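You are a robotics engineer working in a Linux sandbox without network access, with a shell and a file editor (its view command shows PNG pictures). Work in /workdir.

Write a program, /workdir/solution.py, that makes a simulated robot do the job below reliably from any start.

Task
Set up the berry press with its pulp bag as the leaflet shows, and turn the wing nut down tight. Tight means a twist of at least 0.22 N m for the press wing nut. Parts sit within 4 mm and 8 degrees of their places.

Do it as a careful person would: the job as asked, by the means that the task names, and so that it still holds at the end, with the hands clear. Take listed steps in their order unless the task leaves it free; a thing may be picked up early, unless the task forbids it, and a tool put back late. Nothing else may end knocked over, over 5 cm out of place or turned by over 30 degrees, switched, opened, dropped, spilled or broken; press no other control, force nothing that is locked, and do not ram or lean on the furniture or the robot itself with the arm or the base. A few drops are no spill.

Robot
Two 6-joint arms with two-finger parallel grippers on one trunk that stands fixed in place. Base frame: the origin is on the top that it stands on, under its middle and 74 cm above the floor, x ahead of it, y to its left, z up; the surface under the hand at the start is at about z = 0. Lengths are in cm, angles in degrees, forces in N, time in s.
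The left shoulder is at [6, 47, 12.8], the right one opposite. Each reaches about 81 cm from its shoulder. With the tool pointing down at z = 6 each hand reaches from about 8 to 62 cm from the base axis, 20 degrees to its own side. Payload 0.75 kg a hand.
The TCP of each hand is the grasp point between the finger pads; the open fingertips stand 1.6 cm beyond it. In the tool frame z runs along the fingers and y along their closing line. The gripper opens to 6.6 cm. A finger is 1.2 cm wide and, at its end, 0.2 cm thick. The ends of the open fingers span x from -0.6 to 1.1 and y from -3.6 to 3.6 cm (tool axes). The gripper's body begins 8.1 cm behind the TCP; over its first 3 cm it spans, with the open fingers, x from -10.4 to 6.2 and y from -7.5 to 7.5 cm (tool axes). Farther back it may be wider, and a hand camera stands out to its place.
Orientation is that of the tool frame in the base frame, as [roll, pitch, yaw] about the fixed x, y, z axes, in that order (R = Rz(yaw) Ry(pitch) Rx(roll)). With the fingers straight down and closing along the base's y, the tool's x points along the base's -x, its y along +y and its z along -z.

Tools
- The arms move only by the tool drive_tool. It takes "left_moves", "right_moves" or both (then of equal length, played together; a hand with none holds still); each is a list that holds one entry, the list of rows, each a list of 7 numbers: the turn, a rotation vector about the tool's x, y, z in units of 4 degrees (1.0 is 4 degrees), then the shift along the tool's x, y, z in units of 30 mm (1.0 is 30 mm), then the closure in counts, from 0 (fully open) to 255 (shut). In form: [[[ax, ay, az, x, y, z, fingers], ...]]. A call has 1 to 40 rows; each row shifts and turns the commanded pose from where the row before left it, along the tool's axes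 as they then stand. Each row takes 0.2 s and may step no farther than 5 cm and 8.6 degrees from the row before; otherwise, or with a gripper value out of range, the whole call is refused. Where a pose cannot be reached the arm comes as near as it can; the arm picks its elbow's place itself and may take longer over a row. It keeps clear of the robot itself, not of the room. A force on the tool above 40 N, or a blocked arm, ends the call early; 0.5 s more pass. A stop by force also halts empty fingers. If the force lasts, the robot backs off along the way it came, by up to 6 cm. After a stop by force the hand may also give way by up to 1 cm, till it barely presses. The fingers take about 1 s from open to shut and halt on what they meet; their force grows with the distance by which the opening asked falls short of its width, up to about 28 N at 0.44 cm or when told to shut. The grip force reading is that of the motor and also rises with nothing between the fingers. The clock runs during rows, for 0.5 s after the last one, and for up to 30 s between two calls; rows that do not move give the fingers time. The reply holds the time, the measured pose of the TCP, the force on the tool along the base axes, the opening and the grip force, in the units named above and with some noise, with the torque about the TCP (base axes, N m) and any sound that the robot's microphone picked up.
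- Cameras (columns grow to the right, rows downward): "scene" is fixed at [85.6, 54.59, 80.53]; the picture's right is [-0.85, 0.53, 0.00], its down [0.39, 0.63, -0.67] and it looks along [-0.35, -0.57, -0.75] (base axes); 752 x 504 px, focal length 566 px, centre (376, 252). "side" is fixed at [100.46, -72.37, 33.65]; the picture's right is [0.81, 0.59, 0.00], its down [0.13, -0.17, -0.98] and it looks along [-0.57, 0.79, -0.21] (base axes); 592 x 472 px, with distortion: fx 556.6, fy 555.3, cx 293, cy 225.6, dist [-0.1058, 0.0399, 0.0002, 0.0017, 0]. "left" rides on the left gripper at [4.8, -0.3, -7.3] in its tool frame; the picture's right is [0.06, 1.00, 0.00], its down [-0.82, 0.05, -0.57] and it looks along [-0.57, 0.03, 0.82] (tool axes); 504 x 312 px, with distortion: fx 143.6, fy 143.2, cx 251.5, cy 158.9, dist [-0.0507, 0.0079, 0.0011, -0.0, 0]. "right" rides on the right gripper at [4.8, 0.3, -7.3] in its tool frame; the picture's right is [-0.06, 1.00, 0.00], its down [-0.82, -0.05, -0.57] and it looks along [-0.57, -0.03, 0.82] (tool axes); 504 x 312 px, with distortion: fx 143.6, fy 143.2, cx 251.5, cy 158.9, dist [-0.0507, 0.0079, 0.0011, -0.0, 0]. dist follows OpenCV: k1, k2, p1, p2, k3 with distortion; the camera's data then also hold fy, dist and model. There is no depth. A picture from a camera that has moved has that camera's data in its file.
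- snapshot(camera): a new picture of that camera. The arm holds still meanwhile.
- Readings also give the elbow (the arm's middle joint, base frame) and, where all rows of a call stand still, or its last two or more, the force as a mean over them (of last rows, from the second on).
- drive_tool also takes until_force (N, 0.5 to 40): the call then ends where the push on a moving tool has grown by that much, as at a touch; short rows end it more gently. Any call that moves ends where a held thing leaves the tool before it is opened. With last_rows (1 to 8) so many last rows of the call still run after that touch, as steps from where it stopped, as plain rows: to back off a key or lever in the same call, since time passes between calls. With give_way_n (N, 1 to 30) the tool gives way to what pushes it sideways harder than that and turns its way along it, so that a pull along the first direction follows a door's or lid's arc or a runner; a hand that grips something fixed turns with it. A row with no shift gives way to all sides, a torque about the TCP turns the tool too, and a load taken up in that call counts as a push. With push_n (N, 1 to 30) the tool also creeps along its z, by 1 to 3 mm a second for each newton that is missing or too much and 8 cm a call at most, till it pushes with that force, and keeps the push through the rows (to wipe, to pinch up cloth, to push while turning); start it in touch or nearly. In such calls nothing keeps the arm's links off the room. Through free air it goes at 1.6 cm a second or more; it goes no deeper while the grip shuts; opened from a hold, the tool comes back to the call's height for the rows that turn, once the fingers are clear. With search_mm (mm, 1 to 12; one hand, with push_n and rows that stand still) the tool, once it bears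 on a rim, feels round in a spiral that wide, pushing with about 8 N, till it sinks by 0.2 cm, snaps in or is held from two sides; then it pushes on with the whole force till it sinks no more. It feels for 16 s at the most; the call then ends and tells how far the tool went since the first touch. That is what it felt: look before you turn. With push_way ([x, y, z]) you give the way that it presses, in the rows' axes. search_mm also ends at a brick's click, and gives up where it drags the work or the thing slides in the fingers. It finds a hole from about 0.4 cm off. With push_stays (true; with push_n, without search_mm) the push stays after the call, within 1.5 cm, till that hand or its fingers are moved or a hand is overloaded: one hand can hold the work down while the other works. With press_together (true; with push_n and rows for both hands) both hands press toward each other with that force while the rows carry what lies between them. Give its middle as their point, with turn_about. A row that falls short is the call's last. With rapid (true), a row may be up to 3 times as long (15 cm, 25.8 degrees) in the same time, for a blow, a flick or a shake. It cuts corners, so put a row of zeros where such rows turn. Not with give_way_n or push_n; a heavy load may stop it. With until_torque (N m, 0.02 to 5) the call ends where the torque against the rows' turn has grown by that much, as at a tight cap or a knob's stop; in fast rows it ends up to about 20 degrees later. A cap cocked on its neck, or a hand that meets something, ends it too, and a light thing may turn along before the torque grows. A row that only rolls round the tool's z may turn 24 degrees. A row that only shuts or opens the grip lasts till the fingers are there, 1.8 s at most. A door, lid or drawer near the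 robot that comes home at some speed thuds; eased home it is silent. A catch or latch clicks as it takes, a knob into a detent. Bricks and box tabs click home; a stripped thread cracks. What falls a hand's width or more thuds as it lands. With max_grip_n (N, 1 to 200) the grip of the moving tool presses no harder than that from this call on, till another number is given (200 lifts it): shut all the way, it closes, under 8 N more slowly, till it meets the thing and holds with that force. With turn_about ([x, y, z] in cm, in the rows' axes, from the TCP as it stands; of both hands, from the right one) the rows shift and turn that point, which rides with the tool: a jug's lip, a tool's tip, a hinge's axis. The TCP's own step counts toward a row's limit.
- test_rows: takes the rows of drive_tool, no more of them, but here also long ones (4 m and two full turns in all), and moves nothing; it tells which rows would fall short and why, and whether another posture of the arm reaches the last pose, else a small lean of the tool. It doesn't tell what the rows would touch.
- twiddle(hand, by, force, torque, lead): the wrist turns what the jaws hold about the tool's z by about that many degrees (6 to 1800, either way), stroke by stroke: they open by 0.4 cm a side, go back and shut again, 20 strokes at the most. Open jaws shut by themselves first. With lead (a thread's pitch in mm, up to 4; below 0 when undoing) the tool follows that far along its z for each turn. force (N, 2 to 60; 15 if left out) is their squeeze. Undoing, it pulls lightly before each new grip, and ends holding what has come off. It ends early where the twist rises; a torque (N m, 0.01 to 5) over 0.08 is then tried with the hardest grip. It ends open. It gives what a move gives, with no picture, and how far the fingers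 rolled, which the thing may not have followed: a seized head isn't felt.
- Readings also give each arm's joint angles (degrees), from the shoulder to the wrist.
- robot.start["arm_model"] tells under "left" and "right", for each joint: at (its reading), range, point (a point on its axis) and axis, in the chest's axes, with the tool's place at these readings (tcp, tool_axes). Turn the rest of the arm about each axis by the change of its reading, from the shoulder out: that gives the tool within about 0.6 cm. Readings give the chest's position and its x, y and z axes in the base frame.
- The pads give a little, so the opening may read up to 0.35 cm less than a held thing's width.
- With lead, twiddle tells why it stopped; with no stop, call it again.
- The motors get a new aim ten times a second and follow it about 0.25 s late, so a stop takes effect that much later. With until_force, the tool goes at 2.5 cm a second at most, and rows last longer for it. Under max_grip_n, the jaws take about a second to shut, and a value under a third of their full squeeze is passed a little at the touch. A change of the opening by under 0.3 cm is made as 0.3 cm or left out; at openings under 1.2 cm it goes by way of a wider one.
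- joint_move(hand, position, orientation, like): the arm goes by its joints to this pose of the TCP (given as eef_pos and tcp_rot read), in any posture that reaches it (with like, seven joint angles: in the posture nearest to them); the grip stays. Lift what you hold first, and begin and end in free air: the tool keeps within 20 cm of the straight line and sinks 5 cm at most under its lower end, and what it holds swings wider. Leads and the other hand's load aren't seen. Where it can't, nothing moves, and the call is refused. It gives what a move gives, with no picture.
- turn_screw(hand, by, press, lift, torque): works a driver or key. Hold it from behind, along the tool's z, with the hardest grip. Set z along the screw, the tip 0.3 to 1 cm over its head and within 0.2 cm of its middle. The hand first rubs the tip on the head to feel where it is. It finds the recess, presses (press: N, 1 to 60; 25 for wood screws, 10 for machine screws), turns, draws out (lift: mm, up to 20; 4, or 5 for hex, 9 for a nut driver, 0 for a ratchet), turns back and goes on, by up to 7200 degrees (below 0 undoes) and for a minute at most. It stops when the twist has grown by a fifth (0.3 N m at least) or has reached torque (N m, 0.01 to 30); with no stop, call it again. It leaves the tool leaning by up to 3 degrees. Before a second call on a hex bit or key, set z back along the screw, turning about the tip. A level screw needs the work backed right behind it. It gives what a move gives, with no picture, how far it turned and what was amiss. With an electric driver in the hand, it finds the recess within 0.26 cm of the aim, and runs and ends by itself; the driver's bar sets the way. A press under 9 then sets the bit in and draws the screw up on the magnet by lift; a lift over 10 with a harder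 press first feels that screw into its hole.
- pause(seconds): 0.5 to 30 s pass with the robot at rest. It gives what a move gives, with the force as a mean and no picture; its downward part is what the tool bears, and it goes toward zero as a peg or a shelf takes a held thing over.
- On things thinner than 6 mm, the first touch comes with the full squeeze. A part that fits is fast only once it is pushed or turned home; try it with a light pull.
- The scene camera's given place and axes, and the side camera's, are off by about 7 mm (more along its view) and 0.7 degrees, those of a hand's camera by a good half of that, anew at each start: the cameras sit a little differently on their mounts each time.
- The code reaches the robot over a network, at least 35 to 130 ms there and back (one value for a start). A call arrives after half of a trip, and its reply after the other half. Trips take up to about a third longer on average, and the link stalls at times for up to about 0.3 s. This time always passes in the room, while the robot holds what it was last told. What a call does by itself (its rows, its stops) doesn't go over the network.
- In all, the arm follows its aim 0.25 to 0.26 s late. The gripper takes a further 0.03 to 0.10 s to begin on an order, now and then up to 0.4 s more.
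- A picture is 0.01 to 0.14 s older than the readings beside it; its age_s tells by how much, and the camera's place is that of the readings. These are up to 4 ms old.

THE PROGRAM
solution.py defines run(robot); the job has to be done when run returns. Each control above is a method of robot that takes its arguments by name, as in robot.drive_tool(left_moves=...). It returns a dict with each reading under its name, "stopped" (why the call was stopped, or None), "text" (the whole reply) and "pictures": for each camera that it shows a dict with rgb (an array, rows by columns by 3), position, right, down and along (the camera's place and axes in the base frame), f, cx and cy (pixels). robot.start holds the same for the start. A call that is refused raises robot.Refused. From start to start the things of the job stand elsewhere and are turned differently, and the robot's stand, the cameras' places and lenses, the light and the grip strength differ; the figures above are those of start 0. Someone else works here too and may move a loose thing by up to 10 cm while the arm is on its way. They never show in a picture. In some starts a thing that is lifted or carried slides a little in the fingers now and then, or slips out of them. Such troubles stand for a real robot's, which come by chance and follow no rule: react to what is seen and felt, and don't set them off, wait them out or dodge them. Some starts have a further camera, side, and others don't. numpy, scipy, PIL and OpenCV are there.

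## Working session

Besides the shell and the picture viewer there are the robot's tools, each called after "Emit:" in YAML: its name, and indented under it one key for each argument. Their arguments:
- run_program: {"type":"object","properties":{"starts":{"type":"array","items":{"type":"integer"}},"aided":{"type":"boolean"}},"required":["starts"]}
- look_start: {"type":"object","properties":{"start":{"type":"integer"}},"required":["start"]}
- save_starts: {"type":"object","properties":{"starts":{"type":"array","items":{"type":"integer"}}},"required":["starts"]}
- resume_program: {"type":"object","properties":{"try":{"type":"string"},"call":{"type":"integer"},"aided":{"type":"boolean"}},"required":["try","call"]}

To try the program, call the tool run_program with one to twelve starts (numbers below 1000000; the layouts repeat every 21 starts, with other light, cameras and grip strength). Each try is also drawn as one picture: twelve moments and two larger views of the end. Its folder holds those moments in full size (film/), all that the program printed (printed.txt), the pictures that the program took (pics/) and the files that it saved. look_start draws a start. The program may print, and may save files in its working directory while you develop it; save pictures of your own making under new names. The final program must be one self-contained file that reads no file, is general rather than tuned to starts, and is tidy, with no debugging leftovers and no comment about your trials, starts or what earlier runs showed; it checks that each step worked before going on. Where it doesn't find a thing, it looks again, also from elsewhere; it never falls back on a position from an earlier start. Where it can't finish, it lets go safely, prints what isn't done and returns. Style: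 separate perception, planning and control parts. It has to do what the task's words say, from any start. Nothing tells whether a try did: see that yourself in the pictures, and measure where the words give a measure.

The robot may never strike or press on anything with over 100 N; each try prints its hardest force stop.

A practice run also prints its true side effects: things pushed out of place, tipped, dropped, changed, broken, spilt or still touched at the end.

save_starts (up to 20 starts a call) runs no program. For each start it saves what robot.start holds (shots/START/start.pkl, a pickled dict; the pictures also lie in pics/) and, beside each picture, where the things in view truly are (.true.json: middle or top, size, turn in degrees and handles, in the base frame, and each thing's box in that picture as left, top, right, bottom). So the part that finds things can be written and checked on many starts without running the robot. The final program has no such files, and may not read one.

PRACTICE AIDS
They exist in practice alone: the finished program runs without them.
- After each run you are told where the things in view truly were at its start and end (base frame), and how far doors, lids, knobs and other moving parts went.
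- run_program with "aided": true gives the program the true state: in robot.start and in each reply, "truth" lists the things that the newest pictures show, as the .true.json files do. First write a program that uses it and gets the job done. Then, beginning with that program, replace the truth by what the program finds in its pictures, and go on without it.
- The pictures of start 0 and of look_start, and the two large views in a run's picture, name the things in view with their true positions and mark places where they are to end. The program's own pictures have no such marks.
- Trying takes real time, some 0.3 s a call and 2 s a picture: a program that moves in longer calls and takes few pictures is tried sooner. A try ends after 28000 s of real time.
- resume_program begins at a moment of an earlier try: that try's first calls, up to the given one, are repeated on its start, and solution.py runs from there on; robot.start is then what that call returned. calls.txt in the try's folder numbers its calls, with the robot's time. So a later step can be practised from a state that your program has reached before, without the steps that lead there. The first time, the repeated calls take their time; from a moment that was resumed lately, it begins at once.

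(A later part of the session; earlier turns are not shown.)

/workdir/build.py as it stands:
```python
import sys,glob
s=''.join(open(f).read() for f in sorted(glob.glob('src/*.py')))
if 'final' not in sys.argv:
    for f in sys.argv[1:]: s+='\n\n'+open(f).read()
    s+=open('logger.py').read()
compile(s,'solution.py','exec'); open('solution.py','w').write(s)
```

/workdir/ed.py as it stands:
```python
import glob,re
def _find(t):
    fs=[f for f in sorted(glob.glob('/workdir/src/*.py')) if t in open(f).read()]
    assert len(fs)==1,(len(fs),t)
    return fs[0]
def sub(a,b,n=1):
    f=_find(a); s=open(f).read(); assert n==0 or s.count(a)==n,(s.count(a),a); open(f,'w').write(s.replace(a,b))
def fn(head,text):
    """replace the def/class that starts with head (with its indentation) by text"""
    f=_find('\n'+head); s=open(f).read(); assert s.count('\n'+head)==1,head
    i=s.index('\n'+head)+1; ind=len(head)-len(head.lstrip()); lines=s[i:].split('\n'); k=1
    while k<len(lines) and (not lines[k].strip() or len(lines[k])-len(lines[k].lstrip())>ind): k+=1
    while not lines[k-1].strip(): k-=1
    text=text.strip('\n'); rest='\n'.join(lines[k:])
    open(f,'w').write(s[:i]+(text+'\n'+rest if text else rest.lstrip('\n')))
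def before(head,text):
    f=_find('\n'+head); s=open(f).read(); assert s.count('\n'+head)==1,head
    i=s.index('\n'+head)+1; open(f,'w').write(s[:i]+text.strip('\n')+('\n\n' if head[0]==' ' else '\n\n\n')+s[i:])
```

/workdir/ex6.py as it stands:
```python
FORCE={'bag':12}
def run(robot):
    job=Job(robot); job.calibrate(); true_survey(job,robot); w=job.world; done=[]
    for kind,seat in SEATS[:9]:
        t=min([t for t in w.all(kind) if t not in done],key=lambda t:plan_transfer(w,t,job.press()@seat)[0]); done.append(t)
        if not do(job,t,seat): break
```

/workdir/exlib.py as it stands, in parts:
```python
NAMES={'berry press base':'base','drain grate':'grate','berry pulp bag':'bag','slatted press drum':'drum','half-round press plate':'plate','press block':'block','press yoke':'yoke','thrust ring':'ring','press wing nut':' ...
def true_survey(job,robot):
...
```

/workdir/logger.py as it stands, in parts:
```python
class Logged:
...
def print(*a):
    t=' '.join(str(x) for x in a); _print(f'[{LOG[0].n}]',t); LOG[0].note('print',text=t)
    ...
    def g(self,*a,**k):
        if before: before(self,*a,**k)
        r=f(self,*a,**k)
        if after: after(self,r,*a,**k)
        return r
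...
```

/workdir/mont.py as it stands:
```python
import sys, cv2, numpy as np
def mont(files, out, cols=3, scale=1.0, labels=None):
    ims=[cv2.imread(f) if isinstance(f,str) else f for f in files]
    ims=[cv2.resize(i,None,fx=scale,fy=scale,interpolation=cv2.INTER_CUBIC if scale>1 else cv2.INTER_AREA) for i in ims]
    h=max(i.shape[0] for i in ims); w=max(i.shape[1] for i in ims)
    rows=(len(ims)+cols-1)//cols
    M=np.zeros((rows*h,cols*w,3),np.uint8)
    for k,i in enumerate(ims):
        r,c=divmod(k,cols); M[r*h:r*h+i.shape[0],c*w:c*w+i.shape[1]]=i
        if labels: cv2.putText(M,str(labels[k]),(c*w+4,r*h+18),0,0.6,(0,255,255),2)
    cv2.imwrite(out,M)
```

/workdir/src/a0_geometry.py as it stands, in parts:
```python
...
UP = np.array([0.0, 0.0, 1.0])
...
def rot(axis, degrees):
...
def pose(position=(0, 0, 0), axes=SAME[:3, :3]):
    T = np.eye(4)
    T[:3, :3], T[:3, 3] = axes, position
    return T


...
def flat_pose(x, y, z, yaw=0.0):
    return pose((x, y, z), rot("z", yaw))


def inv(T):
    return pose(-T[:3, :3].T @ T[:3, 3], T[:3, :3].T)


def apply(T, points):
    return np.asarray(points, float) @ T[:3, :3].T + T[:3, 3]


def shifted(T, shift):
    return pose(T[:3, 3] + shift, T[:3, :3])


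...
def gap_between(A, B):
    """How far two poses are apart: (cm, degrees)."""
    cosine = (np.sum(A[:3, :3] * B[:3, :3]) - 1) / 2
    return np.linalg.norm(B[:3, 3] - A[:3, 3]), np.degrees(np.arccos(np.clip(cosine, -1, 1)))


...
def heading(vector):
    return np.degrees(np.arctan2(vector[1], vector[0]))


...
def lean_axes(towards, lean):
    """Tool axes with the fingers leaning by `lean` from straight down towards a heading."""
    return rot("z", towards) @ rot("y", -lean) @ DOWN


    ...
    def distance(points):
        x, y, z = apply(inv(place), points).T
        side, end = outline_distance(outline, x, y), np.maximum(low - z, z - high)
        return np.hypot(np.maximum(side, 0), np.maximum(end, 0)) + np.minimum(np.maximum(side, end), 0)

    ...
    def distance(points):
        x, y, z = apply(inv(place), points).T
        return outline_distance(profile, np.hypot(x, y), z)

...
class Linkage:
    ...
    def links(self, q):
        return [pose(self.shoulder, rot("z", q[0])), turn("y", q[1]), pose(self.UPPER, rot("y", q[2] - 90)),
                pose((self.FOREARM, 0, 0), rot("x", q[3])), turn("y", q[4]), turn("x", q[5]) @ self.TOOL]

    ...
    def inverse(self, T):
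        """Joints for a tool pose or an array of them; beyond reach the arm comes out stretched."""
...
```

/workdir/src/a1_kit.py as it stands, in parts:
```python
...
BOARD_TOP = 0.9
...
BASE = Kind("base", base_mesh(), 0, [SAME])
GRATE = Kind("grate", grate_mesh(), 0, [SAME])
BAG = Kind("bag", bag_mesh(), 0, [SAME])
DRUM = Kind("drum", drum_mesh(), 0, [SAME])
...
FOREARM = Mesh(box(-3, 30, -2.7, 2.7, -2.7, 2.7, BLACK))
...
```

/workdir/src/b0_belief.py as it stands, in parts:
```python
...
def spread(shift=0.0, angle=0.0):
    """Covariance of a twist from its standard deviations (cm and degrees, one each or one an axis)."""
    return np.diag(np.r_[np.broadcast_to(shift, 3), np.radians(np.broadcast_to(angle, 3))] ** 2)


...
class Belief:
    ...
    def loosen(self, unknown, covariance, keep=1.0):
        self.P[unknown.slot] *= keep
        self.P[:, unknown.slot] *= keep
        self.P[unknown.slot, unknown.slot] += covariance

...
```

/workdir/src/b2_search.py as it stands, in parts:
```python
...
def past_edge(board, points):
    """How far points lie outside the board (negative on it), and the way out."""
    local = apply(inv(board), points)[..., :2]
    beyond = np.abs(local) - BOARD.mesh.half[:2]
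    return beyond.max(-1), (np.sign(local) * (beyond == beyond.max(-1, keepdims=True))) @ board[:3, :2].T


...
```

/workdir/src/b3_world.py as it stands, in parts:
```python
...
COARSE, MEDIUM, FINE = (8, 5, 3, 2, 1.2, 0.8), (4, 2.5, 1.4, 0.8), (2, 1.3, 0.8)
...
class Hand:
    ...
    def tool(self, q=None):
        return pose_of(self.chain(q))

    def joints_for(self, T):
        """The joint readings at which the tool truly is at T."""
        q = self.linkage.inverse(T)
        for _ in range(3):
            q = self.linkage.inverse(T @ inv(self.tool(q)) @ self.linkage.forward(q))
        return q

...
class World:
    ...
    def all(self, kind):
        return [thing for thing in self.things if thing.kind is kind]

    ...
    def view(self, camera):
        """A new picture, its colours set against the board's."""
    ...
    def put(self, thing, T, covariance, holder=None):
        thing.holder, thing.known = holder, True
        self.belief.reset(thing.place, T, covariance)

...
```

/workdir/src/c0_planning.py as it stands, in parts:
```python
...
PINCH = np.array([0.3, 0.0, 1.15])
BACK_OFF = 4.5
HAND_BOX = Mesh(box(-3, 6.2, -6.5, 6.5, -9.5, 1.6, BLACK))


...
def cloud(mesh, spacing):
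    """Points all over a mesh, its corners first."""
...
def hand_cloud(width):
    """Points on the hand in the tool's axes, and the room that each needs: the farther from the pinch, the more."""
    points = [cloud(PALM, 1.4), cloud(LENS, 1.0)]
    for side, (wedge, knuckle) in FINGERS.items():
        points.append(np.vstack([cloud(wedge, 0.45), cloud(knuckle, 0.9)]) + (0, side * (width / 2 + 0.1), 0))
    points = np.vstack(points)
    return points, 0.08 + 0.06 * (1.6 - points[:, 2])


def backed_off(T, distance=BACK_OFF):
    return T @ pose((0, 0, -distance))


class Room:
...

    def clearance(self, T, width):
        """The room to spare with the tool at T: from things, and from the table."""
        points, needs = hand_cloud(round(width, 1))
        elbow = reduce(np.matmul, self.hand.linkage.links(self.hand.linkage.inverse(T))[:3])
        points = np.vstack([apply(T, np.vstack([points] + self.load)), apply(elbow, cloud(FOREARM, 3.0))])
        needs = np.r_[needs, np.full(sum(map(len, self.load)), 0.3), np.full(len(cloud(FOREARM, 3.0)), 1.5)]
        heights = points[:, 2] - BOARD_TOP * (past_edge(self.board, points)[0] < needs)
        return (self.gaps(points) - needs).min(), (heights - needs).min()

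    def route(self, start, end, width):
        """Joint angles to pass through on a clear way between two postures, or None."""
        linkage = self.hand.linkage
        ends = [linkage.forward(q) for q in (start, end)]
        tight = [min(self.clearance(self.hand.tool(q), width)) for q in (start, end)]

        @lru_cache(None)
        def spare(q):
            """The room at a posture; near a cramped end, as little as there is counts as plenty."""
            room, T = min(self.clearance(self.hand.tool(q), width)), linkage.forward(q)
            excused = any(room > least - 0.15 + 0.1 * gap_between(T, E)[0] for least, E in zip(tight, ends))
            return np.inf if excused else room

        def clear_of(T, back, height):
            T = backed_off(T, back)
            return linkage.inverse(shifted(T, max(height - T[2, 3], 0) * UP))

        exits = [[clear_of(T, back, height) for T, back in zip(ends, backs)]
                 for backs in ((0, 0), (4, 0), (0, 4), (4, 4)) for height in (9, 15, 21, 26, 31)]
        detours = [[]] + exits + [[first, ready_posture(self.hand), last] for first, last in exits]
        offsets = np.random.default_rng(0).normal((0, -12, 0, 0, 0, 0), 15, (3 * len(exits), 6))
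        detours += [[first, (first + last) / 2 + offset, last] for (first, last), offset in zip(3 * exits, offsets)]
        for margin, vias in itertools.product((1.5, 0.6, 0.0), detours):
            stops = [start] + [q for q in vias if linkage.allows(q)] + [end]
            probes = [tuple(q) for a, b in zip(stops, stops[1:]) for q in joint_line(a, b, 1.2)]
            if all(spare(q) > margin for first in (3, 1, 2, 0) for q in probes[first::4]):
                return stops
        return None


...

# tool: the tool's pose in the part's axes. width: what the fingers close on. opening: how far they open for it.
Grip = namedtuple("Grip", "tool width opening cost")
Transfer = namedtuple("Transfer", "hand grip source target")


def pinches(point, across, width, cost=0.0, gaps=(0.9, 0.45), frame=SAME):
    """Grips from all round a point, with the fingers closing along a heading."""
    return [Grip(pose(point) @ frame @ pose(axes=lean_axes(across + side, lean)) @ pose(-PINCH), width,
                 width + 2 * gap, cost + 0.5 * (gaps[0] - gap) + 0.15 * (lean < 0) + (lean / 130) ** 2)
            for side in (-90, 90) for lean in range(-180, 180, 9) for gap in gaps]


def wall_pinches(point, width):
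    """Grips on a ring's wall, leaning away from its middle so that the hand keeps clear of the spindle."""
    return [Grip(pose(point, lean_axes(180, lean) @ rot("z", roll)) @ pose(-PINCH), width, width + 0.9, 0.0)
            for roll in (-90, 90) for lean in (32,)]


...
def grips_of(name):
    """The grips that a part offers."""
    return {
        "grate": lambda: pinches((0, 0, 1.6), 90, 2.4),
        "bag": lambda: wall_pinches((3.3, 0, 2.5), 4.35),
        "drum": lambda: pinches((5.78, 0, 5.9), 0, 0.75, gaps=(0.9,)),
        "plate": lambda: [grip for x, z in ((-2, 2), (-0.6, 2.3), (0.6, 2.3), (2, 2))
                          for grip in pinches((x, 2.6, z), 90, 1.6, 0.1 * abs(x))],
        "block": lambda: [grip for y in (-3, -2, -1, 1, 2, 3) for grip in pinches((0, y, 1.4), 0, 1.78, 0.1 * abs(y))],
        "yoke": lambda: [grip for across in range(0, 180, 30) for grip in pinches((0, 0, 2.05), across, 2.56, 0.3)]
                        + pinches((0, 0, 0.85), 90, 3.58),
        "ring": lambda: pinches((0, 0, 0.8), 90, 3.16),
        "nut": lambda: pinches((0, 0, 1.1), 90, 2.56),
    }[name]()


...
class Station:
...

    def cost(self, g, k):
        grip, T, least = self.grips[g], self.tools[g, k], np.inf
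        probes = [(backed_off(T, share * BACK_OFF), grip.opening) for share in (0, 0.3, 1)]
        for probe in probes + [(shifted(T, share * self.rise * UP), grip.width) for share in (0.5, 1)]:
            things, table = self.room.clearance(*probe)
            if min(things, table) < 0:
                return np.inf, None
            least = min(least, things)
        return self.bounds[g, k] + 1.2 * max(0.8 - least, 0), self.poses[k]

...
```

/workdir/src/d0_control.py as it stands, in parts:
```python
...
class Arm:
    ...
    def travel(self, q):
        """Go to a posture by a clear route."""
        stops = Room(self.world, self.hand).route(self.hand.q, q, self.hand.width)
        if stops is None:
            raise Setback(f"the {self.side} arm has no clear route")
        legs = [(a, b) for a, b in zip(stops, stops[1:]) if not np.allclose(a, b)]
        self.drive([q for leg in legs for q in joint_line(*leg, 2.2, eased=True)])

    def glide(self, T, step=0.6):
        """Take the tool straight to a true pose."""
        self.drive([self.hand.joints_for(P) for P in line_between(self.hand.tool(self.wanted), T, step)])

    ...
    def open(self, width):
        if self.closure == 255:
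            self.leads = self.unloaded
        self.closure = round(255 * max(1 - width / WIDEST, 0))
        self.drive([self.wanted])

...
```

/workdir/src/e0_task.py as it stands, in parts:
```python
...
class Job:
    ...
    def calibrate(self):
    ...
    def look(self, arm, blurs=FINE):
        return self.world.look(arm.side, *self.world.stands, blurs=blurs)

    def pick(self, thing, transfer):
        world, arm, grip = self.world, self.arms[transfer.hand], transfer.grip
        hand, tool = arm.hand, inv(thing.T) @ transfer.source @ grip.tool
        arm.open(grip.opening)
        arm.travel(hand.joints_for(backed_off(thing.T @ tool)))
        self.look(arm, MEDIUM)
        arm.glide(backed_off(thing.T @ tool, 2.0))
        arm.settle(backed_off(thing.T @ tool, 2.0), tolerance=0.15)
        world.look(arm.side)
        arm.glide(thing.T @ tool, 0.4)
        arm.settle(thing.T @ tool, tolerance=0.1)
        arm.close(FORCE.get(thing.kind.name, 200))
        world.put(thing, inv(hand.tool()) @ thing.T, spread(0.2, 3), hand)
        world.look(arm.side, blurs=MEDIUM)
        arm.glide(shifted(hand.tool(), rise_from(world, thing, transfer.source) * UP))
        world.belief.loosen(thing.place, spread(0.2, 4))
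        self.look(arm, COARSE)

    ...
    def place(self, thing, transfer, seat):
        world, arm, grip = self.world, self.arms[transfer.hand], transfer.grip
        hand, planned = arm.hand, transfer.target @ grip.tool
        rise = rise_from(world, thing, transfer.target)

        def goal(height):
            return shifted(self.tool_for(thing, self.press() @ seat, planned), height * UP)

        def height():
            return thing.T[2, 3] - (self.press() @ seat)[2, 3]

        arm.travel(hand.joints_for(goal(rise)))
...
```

```bash
cd /workdir && export OMP_NUM_THREADS=1 OPENBLAS_NUM_THREADS=1 && cat > /tmp/e.py <<'EOF'
import sys; sys.path.insert(0,'/workdir')
from ed import *
sub('''# tool: the tool's pose in the part's axes. width: what the fingers close on. opening: how far they open for it.
Grip = namedtuple("Grip", "tool width opening cost")
Transfer = namedtuple("Transfer", "hand grip source target")''','''# tool: the tool's pose in the part's axes. width: what the fingers close on.
Grip = namedtuple("Grip", "tool width cost")
# T: the part's pose. opening: how far the fingers open there.
Stop = namedtuple("Stop", "T opening")
Transfer = namedtuple("Transfer", "hand grip source target")''')
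fn('def pinches(','''
def pinches(point, across, width, cost=0.0):
    """Grips from all round a point, with the fingers closing along a heading."""
    return [Grip(pose(point, lean_axes(across + side, lean)) @ pose(-PINCH), width,
                 cost + 0.15 * (lean < 0) + (lean / 130) ** 2) for side in (-90, 90) for lean in range(-180, 180, 9)]
''')
fn('def wall_pinches(','''
def wall_pinches(point, width):
    """Grips on a ring's wall, leaning away from its middle so that the hand keeps clear of the spindle."""
    return [Grip(pose(point, lean_axes(180, 27) @ rot("z", roll)) @ pose(-PINCH), width, 0.0) for roll in (-90, 90)]
''')
sub('wall_pinches((3.3, 0, 2.5), 4.35)','wall_pinches((3.25, 0, 2.35), 4.1)')
sub('0, 0.75, gaps=(0.9,))','0, 0.75)')
fn('    def cost(self, g, k):','''
    def spare(self, T, width, opening):
        """The least room on the way in and out with the tool at T; negative where something is touched."""
        probes, least = [(backed_off(T, share * BACK_OFF), opening) for share in (0, 0.3, 1)], np.inf
        for probe in probes + [(shifted(T, share * self.rise * UP), width) for share in (0.5, 1)]:
            things, table = self.room.clearance(*probe)
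            if min(things, table) < 0:
                return min(things, table)
            least = min(least, things)
        return least

    def cost(self, g, k):
        width, best = self.grips[g].width, (np.inf, None)
        for gap in (0.35, 0.6, 0.9):
            spare = self.spare(self.tools[g, k], width, width + 2 * gap)
            cost = self.bounds[g, k] + 2 * max(0.8 - spare, 0) ** 2 + 2 * (0.9 - gap) ** 2
            if spare < 0 or cost > best[0]:
                break
            best = cost, Stop(self.poses[k], width + 2 * gap)
        return best
''')
sub('inv(thing.T) @ transfer.source @ grip.tool\n        arm.open(grip.opening)','inv(thing.T) @ transfer.source.T @ grip.tool\n        arm.open(transfer.source.opening)')
sub('thing, transfer.source) * UP','thing, transfer.source.T) * UP')
sub('transfer.target @ grip.tool','transfer.target.T @ grip.tool')
sub('thing, transfer.target)','thing, transfer.target.T)')
sub('arm.open(grip.opening)','arm.open(max(transfer.target.opening, hand.width + 0.6))')
EOF
python /tmp/e.py && sed -i "s/FORCE={'bag':12}/FORCE={'bag':9}/" ex6.py && python t6.py "[2,3,13,16]"
```

```text
Traceback (most recent call last):
  File "/workdir/t6.py", line 16, in <module>
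    Ta,Tb=tr.source@tr.grip.tool,tr.target@tr.grip.tool
          ~~~~~~~~~^~~~~~~~~~~~~
ValueError: setting an array element with a sequence. The requested array has an inhomogeneous shape after 1 dimensions. The detected shape was (2,) + inhomogeneous part.
```

```bash
cd /workdir && export OMP_NUM_THREADS=1 OPENBLAS_NUM_THREADS=1 && sed -i 's/tr.source@/tr.source.T@/; s/tr.target@/tr.target.T@/' t6.py exlib.py && python t6.py "[2,3,13,16,18,19]" && python build.py exlib.py ex6.py
```

```text
2 7s gra 0.4r 45/108 | bag NONE | dru 0.2r 36/66 | pla 1.9l 45/-96 | pla 2.0l 45/-96 | blo 1.7l -27/-6 | blo 1.2l 18/-6 | yok 0.2l 27/-96 | rin 0.5r 45/72 | nut 0.2l 27/-66 | 
3 8s gra 1.2r 45/117 | bag NONE | dru 0.5r 54/87 | pla 1.9l 45/-87 | pla 2.0l 45/-87 | blo 1.7l -27/3 | blo 1.5l 9/3 | yok 0.1l 27/-87 | rin 1.2r 63/117 | nut 0.1l 27/-57 | 
13 8s gra 0.4r 45/111 | bag NONE | dru 0.3r 36/81 | pla 1.9l 45/-93 | pla 2.0l 45/-93 | blo 1.7l -27/-3 | blo 1.3l -18/-3 | yok 0.2l 27/-93 | rin 0.5l 45/-81 | nut 0.3l 27/-63 | 
16 11s gra 0.8r 54/118 | bag NONE | dru 0.5r 54/88 | pla 2.0l 45/-86 | pla 2.1l 45/-86 | blo 1.8l -27/4 | blo 1.3l 18/4 | yok 0.4l 27/-56 | rin 1.3l 54/-110 | nut 0.1l 27/-56 | 
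18 10s gra 1.7l 54/-111 | bag NONE | dru 0.6r 63/111 | pla 1.9l 45/-87 | pla 2.0l 45/-87 | blo 1.6l -27/3 | blo 1.2l 9/3 | yok 0.4l 27/-57 | rin 0.1l 18/-51 | nut 0.1l 18/-57 | 
19 8s gra 0.5l 45/-108 | bag NONE | dru 0.6r 63/90 | pla 1.9l 45/-84 | pla 2.0l 45/-84 | blo 1.8l -18/6 | blo 1.2l 9/6 | yok 0.2l 27/-84 | rin 0.0l 27/-48 | nut 0.1l 27/-54 | 
```

```bash
cd /workdir && export OMP_NUM_THREADS=1 OPENBLAS_NUM_THREADS=1 && cat > /tmp/t.py <<'EOF'
import sys; sys.path.insert(0,'/workdir')
from dev import *
for lean in (24,26,28,30,32):
  for zt in (.5,1.2):
    c,s=np.cos(np.radians(lean)),np.sin(np.radians(lean)); o=np.array([4.88,zt]); y=np.array([-c,s]); up=np.array([s,c]); d=np.array([1.5,4])-o
    wd=d@y-.12*(d@up); p=o+y*wd/2+.45*up
    T=pose((0,0,3.35))@pose((p[0],0,p[1]),lean_axes(180,lean)@rot('z',-90))@pose(-PINCH)
    out=f'{lean} {zt} p {p} w {wd:.2f}'
    for w in (wd-.2,wd+.5):
        pts,needs=hand_cloud(round(w,1)); P=apply(T,pts); g=BASE.mesh.distance(P); k=g.argmin(); g2=GRATE.mesh.distance(P-[0,0,2.8])
        out+=f' | rod {g[k]:.2f} at {pts[k]} hub {g2.min():.2f}'
    print(out)
EOF
python /tmp/t.py
```

```text
24 0.5 p [3.1  1.78] w 4.29 | rod 0.06 at [ 0.4  -5.15 -4.3 ] hub 0.24 | rod -0.25 at [ 0.4 -5.5 -4.3] hub 0.38
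24 1.2 p [3.2  2.44] w 4.08 | rod 0.25 at [ 0.4  -5.05 -4.3 ] hub 0.86 | rod -0.07 at [ 0.4 -5.4 -4.3] hub 1.00
26 0.5 p [3.11 1.86] w 4.37 | rod 0.27 at [ 0.4 -5.2 -4.3] hub 0.41 | rod -0.04 at [ 0.4  -5.55 -4.3 ] hub 0.36
26 1.2 p [3.22 2.51] w 4.14 | rod 0.51 at [ 0.4  -5.05 -4.3 ] hub 1.00 | rod 0.20 at [ 0.4 -5.4 -4.3] hub 1.08
28 0.5 p [3.13 1.94] w 4.45 | rod 0.43 at [ 0.25 -2.47  1.05] hub 0.53 | rod 0.13 at [ 0.25 -2.82  1.05] hub 0.37
28 1.2 p [3.24 2.58] w 4.19 | rod 0.63 at [ 0.25 -2.37  1.05] hub 1.16 | rod 0.33 at [ 0.25 -2.72  1.05] hub 1.05
30 0.5 p [3.15 2.02] w 4.52 | rod 0.45 at [ 0.61 -2.26  1.6 ] hub 0.53 | rod 0.15 at [ 0.25 -2.87  1.05] hub 0.35
30 1.2 p [3.27 2.65] w 4.24 | rod 0.70 at [ 0.61 -2.11  1.6 ] hub 1.23 | rod 0.40 at [ 0.61 -2.46  1.6 ] hub 1.06
32 0.5 p [3.18 2.1 ] w 4.58 | rod 0.47 at [ 0.61 -2.31  1.6 ] hub 0.52 | rod 0.19 at [ 0.61 -2.66  1.6 ] hub 0.33
32 1.2 p [3.3  2.72] w 4.28 | rod 0.71 at [ 0.61 -2.16  1.6 ] hub 1.22 | rod 0.43 at [ 0.61 -2.51  1.6 ] hub 1.03
```

```bash
cd /workdir && export OMP_NUM_THREADS=1 OPENBLAS_NUM_THREADS=1 && cat > /tmp/e.py <<'EOF'
import sys; sys.path.insert(0,'/workdir')
from ed import *
sub('''"""Points on the hand in the tool's axes, and the room that each needs: the farther from the pinch, the more."""''','''"""Points on the hand in the tool's axes, and how far each may stray: the farther from the pinch, the more."""''')
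sub('return points, 0.08 + 0.06 * (1.6 - points[:, 2])','return points, 0.15 + 0.03 * (1.6 - points[:, 2])')
sub('side * (width / 2 + 0.1), 0))','side * (width / 2 + 0.05), 0))')
fn('    def clearance(self, T, width):','''
    def probe(self, T, width):
        """For points on the arm and its load: their distance from things and from the table, and how far they stray."""
        points, strays = hand_cloud(round(width, 1))
        elbow = reduce(np.matmul, self.hand.linkage.links(self.hand.linkage.inverse(T))[:3])
        points = np.vstack([apply(T, np.vstack([points] + self.load)), apply(elbow, cloud(FOREARM, 3.0))])
        strays = np.r_[strays, np.full(sum(map(len, self.load)), 0.3), np.full(len(cloud(FOREARM, 3.0)), 1.0)]
        return self.gaps(points), points[:, 2] - BOARD_TOP * (past_edge(self.board, points)[0] < strays), strays

    def clearance(self, T, width):
        """The room to spare in cm with the tool at T."""
        gaps, heights, strays = self.probe(T, width)
        return (np.minimum(gaps, heights) - strays).min()

    def safety(self, T, width):
        """The room with the tool at T, in units of how far the arm strays. Being near the table does no harm."""
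        gaps, heights, strays = self.probe(T, width)
        return (gaps / strays).min() if (heights > 2.5 * strays - 0.3).all() else 0.0
''')
sub('[min(self.clearance(self.hand.tool(q), width)) for q','[self.clearance(self.hand.tool(q), width) for q')
sub('room, T = min(self.clearance(self.hand.tool(q), width)), linkage','room, T = self.clearance(self.hand.tool(q), width), linkage')
fn('    def spare(self, T, width, opening):','''
    def safety(self, T, width, opening):
        """The least safety on the way in with open fingers and on the way up with the part."""
        probes, least = [(backed_off(T, share * BACK_OFF), opening) for share in (0, 0.3, 1)], np.inf
        for probe in probes + [(shifted(T, share * self.rise * UP), width) for share in (0.5, 1)]:
            least = min(least, self.room.safety(*probe))
            if least < UNSAFE:
                break
        return least
''')
fn('    def cost(self, g, k):','''
    def cost(self, g, k):
        width, best = self.grips[g].width, (np.inf, None)
        for gap in (0.3, 0.55, 0.9):
            safety = self.safety(self.tools[g, k], width, width + 2 * gap)
            cost = self.bounds[g, k] + 2 * max(1 - safety / 5, 0) ** 2 + 2 * (0.9 - gap) ** 2
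            if safety < UNSAFE or cost > best[0]:
                break
            best = cost, Stop(self.poses[k], width + 2 * gap)
        return best
''')
sub('BACK_OFF = 4.5\n','BACK_OFF = 4.5\nUNSAFE = 0.4\n')
sub('wall_pinches((3.25, 0, 2.35), 4.1)','wall_pinches((3.25, 0, 2.45), 4.1)')
EOF
python /tmp/e.py &&  python t6.py "range(0,21,2)" & (cd /workdir; sleep 2; export OMP_NUM_THREADS=1 OPENBLAS_NUM_THREADS=1; python t6.py "range(1,21,2)" > /tmp/o.txt); wait; cat /tmp/o.txt; cd /workdir; python build.py exlib.py ex6.py
```

```text
0 14s gra 0.7r 45/111 | bag 2.0r 27/51 | dru 0.5r 54/93 | pla 2.3l 45/-93 | pla NONE | blo 2.0l -27/-3 | blo 1.5l -18/-3 | yok 1.0r 45/117 | rin 0.3l 27/-81 | nut 0.4l 27/-63 | 
2 20s gra 0.6r 54/108 | bag 2.0r 27/48 | dru 0.4r 45/78 | pla 2.2l 45/-96 | pla 1.9l 45/-96 | blo 1.8l -27/-6 | blo 1.3l 9/-6 | yok 0.7l 27/-66 | rin 0.5r 45/96 | nut 0.4l 27/-66 | 
4 21s gra 1.5r 36/79 | bag 2.0r 27/55 | dru 0.6r 63/97 | pla 2.3l 45/-89 | pla 1.9l 45/-89 | blo 3.3l 36/1 | blo 1.7l 18/1 | yok 1.1l 27/-29 | rin 1.0r 45/103 | nut 0.4l 27/-59 | 
6 15s gra 0.7r 54/107 | bag 2.0r 27/47 | dru 0.5r 54/89 | pla 2.2l 45/-97 | pla 2.0l 45/-97 | blo NONE | blo 2.2l 36/-7 | yok 2.3l -36/-97 | rin 0.7l 36/-61 | nut NONE | 
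8 14s gra 0.6r 54/109 | bag 2.0r 27/49 | dru 0.4r 45/91 | pla NONE | pla 4.3l 36/-95 | blo NONE | blo 1.7l -27/-5 | yok 1.3l 27/-35 | rin 0.5r 45/109 | nut 0.5l 27/-65 | 
10 10s gra 0.6r 54/107 | bag 2.0r 27/47 | dru 0.5r 54/77 | pla 2.2l 45/-97 | pla 2.1l 45/-97 | blo NONE | blo 2.2l -27/-7 | yok 1.8l 45/-37 | rin 0.7l 36/-61 | nut 0.4l 36/-67 | 
12 17s gra 1.3r 45/113 | bag 2.0r 27/53 | dru 0.6r 63/95 | pla 2.3l 45/-91 | pla NONE | blo NONE | blo 1.8l 27/-1 | yok NONE | rin 0.6l 36/-67 | nut 0.7l 27/-61 | 
14 9s gra 0.8r 54/109 | bag 1.9r 27/49 | dru 0.6r 63/91 | pla 2.3l 45/-95 | pla 2.2l 45/-95 | blo NONE | blo NONE | yok 1.6l 45/-35 | rin 0.2r 27/73 | nut 0.6l 36/-65 | 
16 20s gra 1.2r 45/106 | bag 2.0r 27/58 | dru 0.7r 72/100 | pla 2.4l 45/-86 | pla 2.1l 45/-86 | blo 2.0l -27/4 | blo 1.4l 18/4 | yok 0.7l 27/-56 | rin 1.4l 54/-110 | nut 0.4l 36/-56 | 
18 16s gra 1.7r 54/105 | bag 2.0r 27/57 | dru 0.7r 63/123 | pla 2.3l 45/-87 | pla 1.9l 45/-87 | blo 1.8l -27/3 | blo 1.2l 9/3 | yok 0.7l 27/-57 | rin 0.2l 27/-75 | nut 0.3l 18/-57 | 
20 11s gra 0.7r 54/108 | bag 2.0r 27/48 | dru 0.6r 63/90 | pla 2.3l 45/-96 | pla 2.2l 45/-96 | blo NONE | blo NONE | yok 1.5l 36/-66 | rin 0.8l 36/-48 | nut 1.4l 36/-66 | 
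1 8s gra NONE | bag NONE | dru 1.4r 54/91 | pla 2.2l 45/-83 | pla 2.5l 45/-83 | blo NONE | blo NONE | yok 1.5l 45/-23 | rin 0.8l 36/-47 | nut 0.6l 36/-53 | 
3 14s gra 1.3r 45/105 | bag 2.0r 27/57 | dru 0.6r 63/99 | pla 2.3l 45/-87 | pla 1.9l 45/-87 | blo 1.9l -27/3 | blo 1.6l -9/3 | yok 0.5l 27/-87 | rin 1.5r 63/117 | nut 0.3l 27/-57 | 
5 14s gra 1.4r 45/110 | bag 1.9r 27/50 | dru 1.0r -27/92 | pla 2.4l 45/-82 | pla 2.0l 45/-82 | blo NONE | blo 2.9l 45/8 | yok 0.6l 54/-82 | rin 0.5l 45/-94 | nut 0.9l 36/-52 | 
7 13s gra 0.7r 54/111 | bag 2.0r 27/51 | dru 0.5r 54/93 | pla 2.2l 45/-93 | pla NONE | blo NONE | blo 1.7l 27/-3 | yok 1.1l 27/-63 | rin 1.8l 72/-117 | nut 0.5l 36/-63 | 
9 14s gra 1.6r 54/105 | bag 2.0r 27/57 | dru 0.7r 72/99 | pla 2.3l 45/-87 | pla 2.7l 18/-87 | blo 2.1l 36/3 | blo 1.4l 18/3 | yok 0.7l 27/-57 | rin 0.2l 27/-75 | nut NONE | 
11 12s gra 1.2r 54/113 | bag 2.0r 27/53 | dru 0.7r 63/119 | pla 2.3l 45/-91 | pla 1.9l 45/-91 | blo NONE | blo 1.7l 18/-1 | yok 2.0l 36/-91 | rin 0.3l 27/-55 | nut 0.4l 36/-61 | 
13 18s gra 0.6r 45/111 | bag 2.0r 27/51 | dru 0.4r 45/93 | pla 2.3l 45/-93 | pla 1.9l 45/-93 | blo 1.9l -27/-3 | blo 1.4l -9/-3 | yok 0.7l 27/-93 | rin 0.8r 54/123 | nut 0.5l 27/-63 | 
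15 14s gra 0.6r 54/107 | bag 2.0r 27/59 | dru 0.3r 45/77 | pla 2.3l -45/-97 | pla 1.9l 45/-97 | blo 1.7l -27/-7 | blo NONE | yok 0.7l 27/-97 | rin 0.5r 45/95 | nut 0.4l 27/-67 | 
17 14s gra 1.6r 36/71 | bag 2.0r 27/47 | dru 0.8r 72/101 | pla 2.2l 45/-85 | pla 1.9l 45/-85 | blo 2.4l -36/5 | blo 1.6l -18/5 | yok 0.9l 27/-55 | rin 0.7l 45/-97 | nut 0.7l 27/-55 | 
19 16s gra 1.1l 45/-108 | bag 1.9r 27/48 | dru 0.8r 72/126 | pla 2.3l -45/-84 | pla 1.9l 45/-84 | blo 1.8l -27/6 | blo 1.2l 9/6 | yok 0.5l 27/-84 | rin 0.1l 27/-72 | nut 0.3l 18/-54 | 
```

Emit:
run_program:
  starts: [2,13]
  aided: true

```text
start 2: the program ran to its end; ended at 198 s after 181 calls; force stops 0; side effects: none; picture: runs/017_start2/film.png
truly, at the start (base frame, cm): berry press base middle [39.8, -0.5, 9.3], turned 84.0 degrees; drain grate middle [51.9, -13.4, 2.2], turned 84.0 degrees; berry pulp bag middle [48.4, -35.5, 2.9], turned -170.0 degrees; slatted press drum middle [34.0, -21.0, 4.4], turned 84.0 degrees; half-round press plate middle [34.6, 17.2, 2.5], turned 84.0 degrees; press block middle [40.7, 25.8, 1.9], turned 86.0 degrees; half-round press plate middle [45.2, 34.6, 2.3], turned -102.0 degrees; press block middle [58.0, 20.3, 1.9], turned 90.0 degrees; press yoke middle [46.8, 17.0, 2.2], turned -101.0 degrees; thrust ring middle [58.7, -1.0, 1.4], turned -81.0 degrees; press wing nut middle [56.2, 33.7, 1.8], turned -76.0 degrees; leaflet middle [18.0, 2.0, 14.2], turned 84.0 degrees; project board middle [34.3, 0.1, 0.5], turned 84.0 degrees
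truly, at the end (base frame, cm): berry press base middle [39.9, -0.3, 9.3], turned 84.0 degrees; drain grate middle [39.8, -0.2, 5.0], turned 96.0 degrees; berry pulp bag middle [39.8, -0.1, 6.3], turned 116.0 degrees; slatted press drum middle [38.6, -16.0, 4.4], turned 22.0 degrees; half-round press plate middle [34.6, 17.2, 2.5], turned 84.0 degrees; press block middle [40.7, 25.8, 1.9], turned 86.0 degrees; half-round press plate middle [45.2, 34.6, 2.3], turned -102.0 degrees; press block middle [58.0, 20.3, 1.9], turned 90.0 degrees; press yoke middle [46.8, 17.0, 2.2], turned -101.0 degrees; thrust ring middle [58.7, -1.0, 1.4], turned -81.0 degrees; press wing nut middle [56.2, 33.7, 1.8], turned -76.0 degrees; project board middle [34.3, 0.1, 0.5], turned 84.0 degrees; leaflet middle [18.1, 2.0, 14.2], turned 84.0 degrees
[23] grate right cost 0.6 54/108
[92]   at [0.03 0.03 0.03] 0.3
[93] bag right cost 2.0 27/60
[165]   at [0.18 0.14 0.08] 0.4
[166] drum right cost 0.4 45/78
[181] CRASH Setback('the right arm stopped: stopped in row 7 (right hand): the held thing left the tool; the commanded pose is now the measured one') ['run:1462', 'do:1453', 'place:1407', 'travel:1314', 'drive:1298']

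start 13: the program ran to its end; ended at 112 s after 101 calls; force stops 0; side effects: none; picture: runs/017_start13/film.png
truly, at the start (base frame, cm): berry press base middle [39.2, -1.1, 9.3], turned 87.0 degrees; drain grate middle [52.1, -13.2, 2.2], turned 87.0 degrees; berry pulp bag middle [50.3, -31.0, 2.9], turned 98.0 degrees; slatted press drum middle [34.7, -21.9, 4.4], turned 87.0 degrees; half-round press plate middle [32.9, 16.3, 2.5], turned 87.0 degrees; press block middle [38.4, 25.2, 1.9], turned 89.0 degrees; half-round press plate middle [43.1, 15.8, 2.5], turned -93.0 degrees; press block middle [38.7, 30.2, 1.9], turned 85.0 degrees; press yoke middle [54.9, 11.5, 2.2], turned 137.0 degrees; thrust ring middle [60.2, 0.2, 1.4], turned -43.0 degrees; press wing nut middle [59.3, 30.7, 2.3], turned -107.0 degrees; leaflet middle [17.3, 0.0, 14.2], turned 87.0 degrees; project board middle [33.7, -0.8, 0.5], turned 87.0 degrees
truly, at the end (base frame, cm): berry press base middle [39.2, -1.1, 9.3], turned 87.0 degrees; drain grate middle [39.2, -1.0, 5.0], turned 100.0 degrees; berry pulp bag middle [46.7, -29.9, 2.9], turned 99.0 degrees; slatted press drum middle [34.7, -21.9, 4.4], turned 87.0 degrees; half-round press plate middle [32.9, 16.3, 2.5], turned 87.0 degrees; press block middle [38.4, 25.2, 1.9], turned 89.0 degrees; half-round press plate middle [43.1, 15.8, 2.5], turned -93.0 degrees; press block middle [38.7, 30.2, 1.9], turned 85.0 degrees; press yoke middle [54.9, 11.5, 2.2], turned 137.0 degrees; thrust ring middle [60.2, 0.2, 1.4], turned -43.0 degrees; press wing nut middle [59.3, 30.7, 2.3], turned -107.0 degrees; project board middle [33.7, -0.8, 0.5], turned 87.0 degrees; leaflet middle [17.3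, 0.0, 14.2], turned 87.0 degrees
[23] grate right cost 0.6 45/111
[83]   at [ 0.09 -0.03  0.03] 0.6
[84] bag right cost 2.0 27/51
[101] CRASH Setback('the right arm stopped: stopped in row 18 (right hand): the held thing left the tool; the commanded pose is now the measured one') ['run:1462', 'do:1453', 'place:1407', 'travel:1314', 'drive:1298']
```

```bash
cd /workdir && export OMP_NUM_THREADS=1 OPENBLAS_NUM_THREADS=1 && python tl.py 017_start2 166 181; python tl.py 017_start13 88 101; python show.py 017_start2 172:h,176:h,178:h,178:si,178:sc 1.3 240
```

```text
166 r [ 42.04 -33.19  26.52] lag [0.11 0.01 0.51] F [ 2  2 -2] w 5.18
166 # drum right cost 0.4 45/78
166 # pick drum
167 r [ 42.03 -33.34  26.52] lag [ 0.1  -0.14  0.51] F [ 4  2 -2] w 2.5
168 r [ 40.3  -18.85  10.1 ] lag [ 0.13 -0.04  0.13] F [-9 -5  0] w 2.5
171 LOOK ['right', 'scene', 'side'] 
172 r [ 38.95 -17.69   8.18] lag [ 0.07 -0.06 -0.03] F [ 1 -1  3] w 2.5
173 LOOK ['right'] 
174 r [ 37.86 -16.7    6.76] lag [ 0.02 -0.   -0.03] F [1 0 3] w 2.5
175 r [ 37.85 -16.66   6.75] lag [ 0.    0.03 -0.04] F [-1 -2  4] w 0.89
176 LOOK ['right']  drum 0.47 [ 34.27 -21.24   0.89] tilt 0.5
177 r [ 34.29 -21.19   4.33] lag [ 0.03  0.05 -0.08] F [ 0  0 -8] w 0.89
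180 LOOK ['right', 'scene', 'side']  drum 0.55 [ 34.27 -21.22   4.36] tilt 0.7 err [-0.01 -0.08 -0.05  0.    0.67]
180 # place drum
181   >> ['stopped in row 7 (right hand): the held thing left the tool; the commanded pose is now the measured one']
181 # CRASH Setback('the right arm stopped: stopped in row 7 (right hand): the held thing left the tool; the commanded pose is now the measured one') ['run:1462', 'do:1453', 'place:1407', 'travel:1314', 'drive:1298']
89 LOOK ['right', 'scene', 'side'] 
90 r [ 52.93 -34.52   5.11] lag [ 0.11 -0.06  0.01] F [5 0 3] w 5.95
91 LOOK ['right'] 
92 r [ 52.46 -33.68   3.19] lag [ 0.12  0.   -0.12] F [4 0 4] w 5.95
93 r [ 52.29 -33.64   3.06] lag [-0.05  0.05 -0.26] F [17  1 -2] w 5.95
94 r [ 52.32 -33.64   3.18] lag [-0.02  0.05 -0.14] F [13  2 -2] w 5.95
95 r [ 52.2  -33.64   3.15] lag [-0.14  0.04 -0.17] F [7 1 0] w 4.45
96 LOOK ['right']  bag 0.37 [ 50.57 -30.83   0.87] tilt 0.5
97 r [ 50.46 -30.89   3.86] lag [-0.08 -0.04 -0.52] F [ -1  -1 -10] w 4.42
100 LOOK ['right', 'scene', 'side']  bag 0.38 [ 50.47 -30.9    3.88] tilt 1.3 err [ 0.31  0.09 -0.02  0.    0.3 ]
100 # place bag
101   >> ['heard: thud', 'stopped in row 18 (right hand): the held thing left the tool; the commanded pose is now the measured one']
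101 # CRASH Setback('the right arm stopped: stopped in row 18 (right hand): the held thing left the tool; the commanded pose is now the measured one') ['run:1462', 'do:1453', 'place:1407', 'travel:1314', 'drive:1298']
```

View /workdir/tmp/a.png

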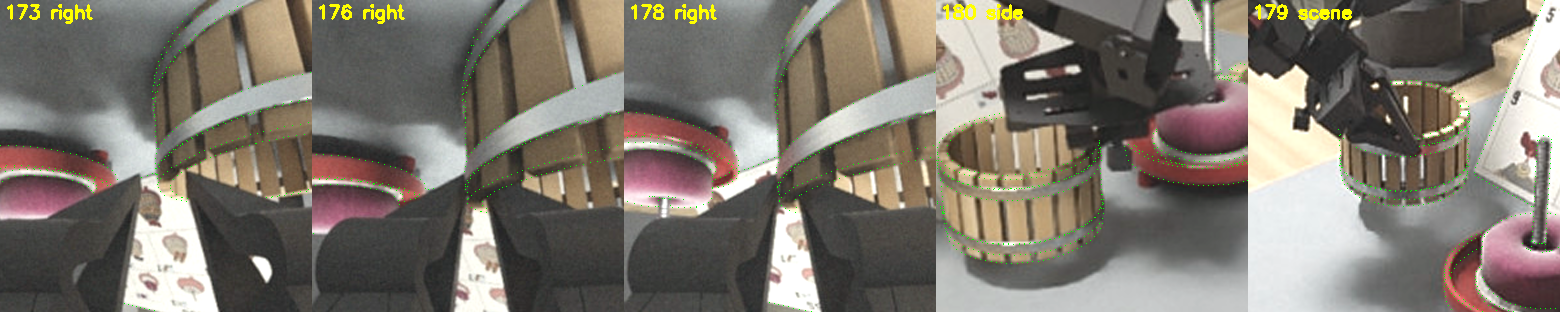

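```bash
cd /workdir && export OMP_NUM_THREADS=1 OPENBLAS_NUM_THREADS=1 && cat > /tmp/e.py <<'EOF'
import sys; sys.path.insert(0,'/workdir')
from ed import *
fn('def pinches(','''
def pinches(point, across, width, cost=0.0, depth=0.0):
    """Grips from all round a point, with the fingers closing along a heading and reaching on by `depth`."""
    return [Grip(pose(point, lean_axes(across + side, lean)) @ pose(depth * UP - PINCH), width,
                 cost + 0.15 * (lean < 0) + (lean / 130) ** 2) for side in (-90, 90) for lean in range(-180, 180, 9)]
''')
sub('pinches((5.78, 0, 5.9), 0, 0.75)','pinches((5.72, 0, 5.6), 0, 1.0, depth=1.2)')
EOF
python /tmp/e.py
cat >> exlib.py <<'EOF'
def true_find(job,robot,t):
    w=job.world; w.view('scene'); c=apply(t.T,t.mesh.centre)
    u=min([u for u in robot.truth if NAMES[u['name']]==t.kind.name],key=lambda u:np.linalg.norm((c-u['centre'])[:2]))
    R=rot('z',u['yaw']); T=pose(np.array(u['centre'])-R@t.mesh.centre,R); w.put(t,T,spread(.3,2))
    if u['tilt']>10 or T[2,3]>1.3: print('  landed',u['centre'],u['tilt'])
EOF
cat > ex8.py <<'EOF'
FORCE={}
def run(robot):
    job=Job(robot); job.calibrate(); true_survey(job,robot); w=job.world; bag=w.all(BAG)[0]; drum=w.all(DRUM)[0]; hand=w.hands['right']; arm=job.arms[hand]
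    tests=[]
    for depth,z,lean in ((0,5.9,45),(1.2,5.6,36),(0,5.9,45),(1.2,5.6,36)):
        tests.append((drum,f'drum {depth} {lean}',Grip(pose((5.74,0,z),lean_axes(90,lean))@pose(depth*UP-PINCH),1.0,0),200,0,-25))
    for rl,tl,p,wd in ((27,0,(3.25,0,2.45),4.1),(24,0,(3.15,0,2.0),4.2),(15,25,(3.25,0,2.7),3.8),(5,36,(3.2,0,3),3.5)):
        for F in (9,200): tests.append((bag,f'bag {rl} {tl} {F}',Grip(pose(p,rot('y',rl)@lean_axes(90,tl))@pose(-PINCH),wd,0),F,-110 if tl==0 else -60,-128 if tl==0 else -40))
    home={t:t.T for t in (bag,drum)}
    for t,o,G,F,y0,y1 in tests:
        FORCE[t.kind.name]=F; src=flat_pose(*t.T[:3,3],y0); k=0
        try:
            job.pick(t,Transfer(hand,G,Stop(src,G.width+1.4),None)); w1=hand.width
            for k in (1,2):
                arm.travel(hand.joints_for(flat_pose(*home[t][:2,3]+(3,-8),10,y0+30)@G.tool)); arm.travel(hand.joints_for(flat_pose(*home[t][:2,3],4,y0)@G.tool))
            w.belief.loosen(t.place,spread(.3,5)); job.look(arm,COARSE)
            print(o,'->',w1,hand.width,np.round(gap_between(inv(t.place.T),G.tool),1))
            arm.glide(shifted(hand.tool(),(.9-t.T[2,3])*UP),.5); arm.open(G.width+1.4)
        except Setback as e: print(o,'lost',k,str(e)[30:80]); arm.open(G.width+1.4)
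        arm.glide(backed_off(hand.tool(),5)); true_find(job,robot,t); job.look(arm,COARSE)
EOF
python build.py exlib.py ex8.py
```

```text
(no output)
```

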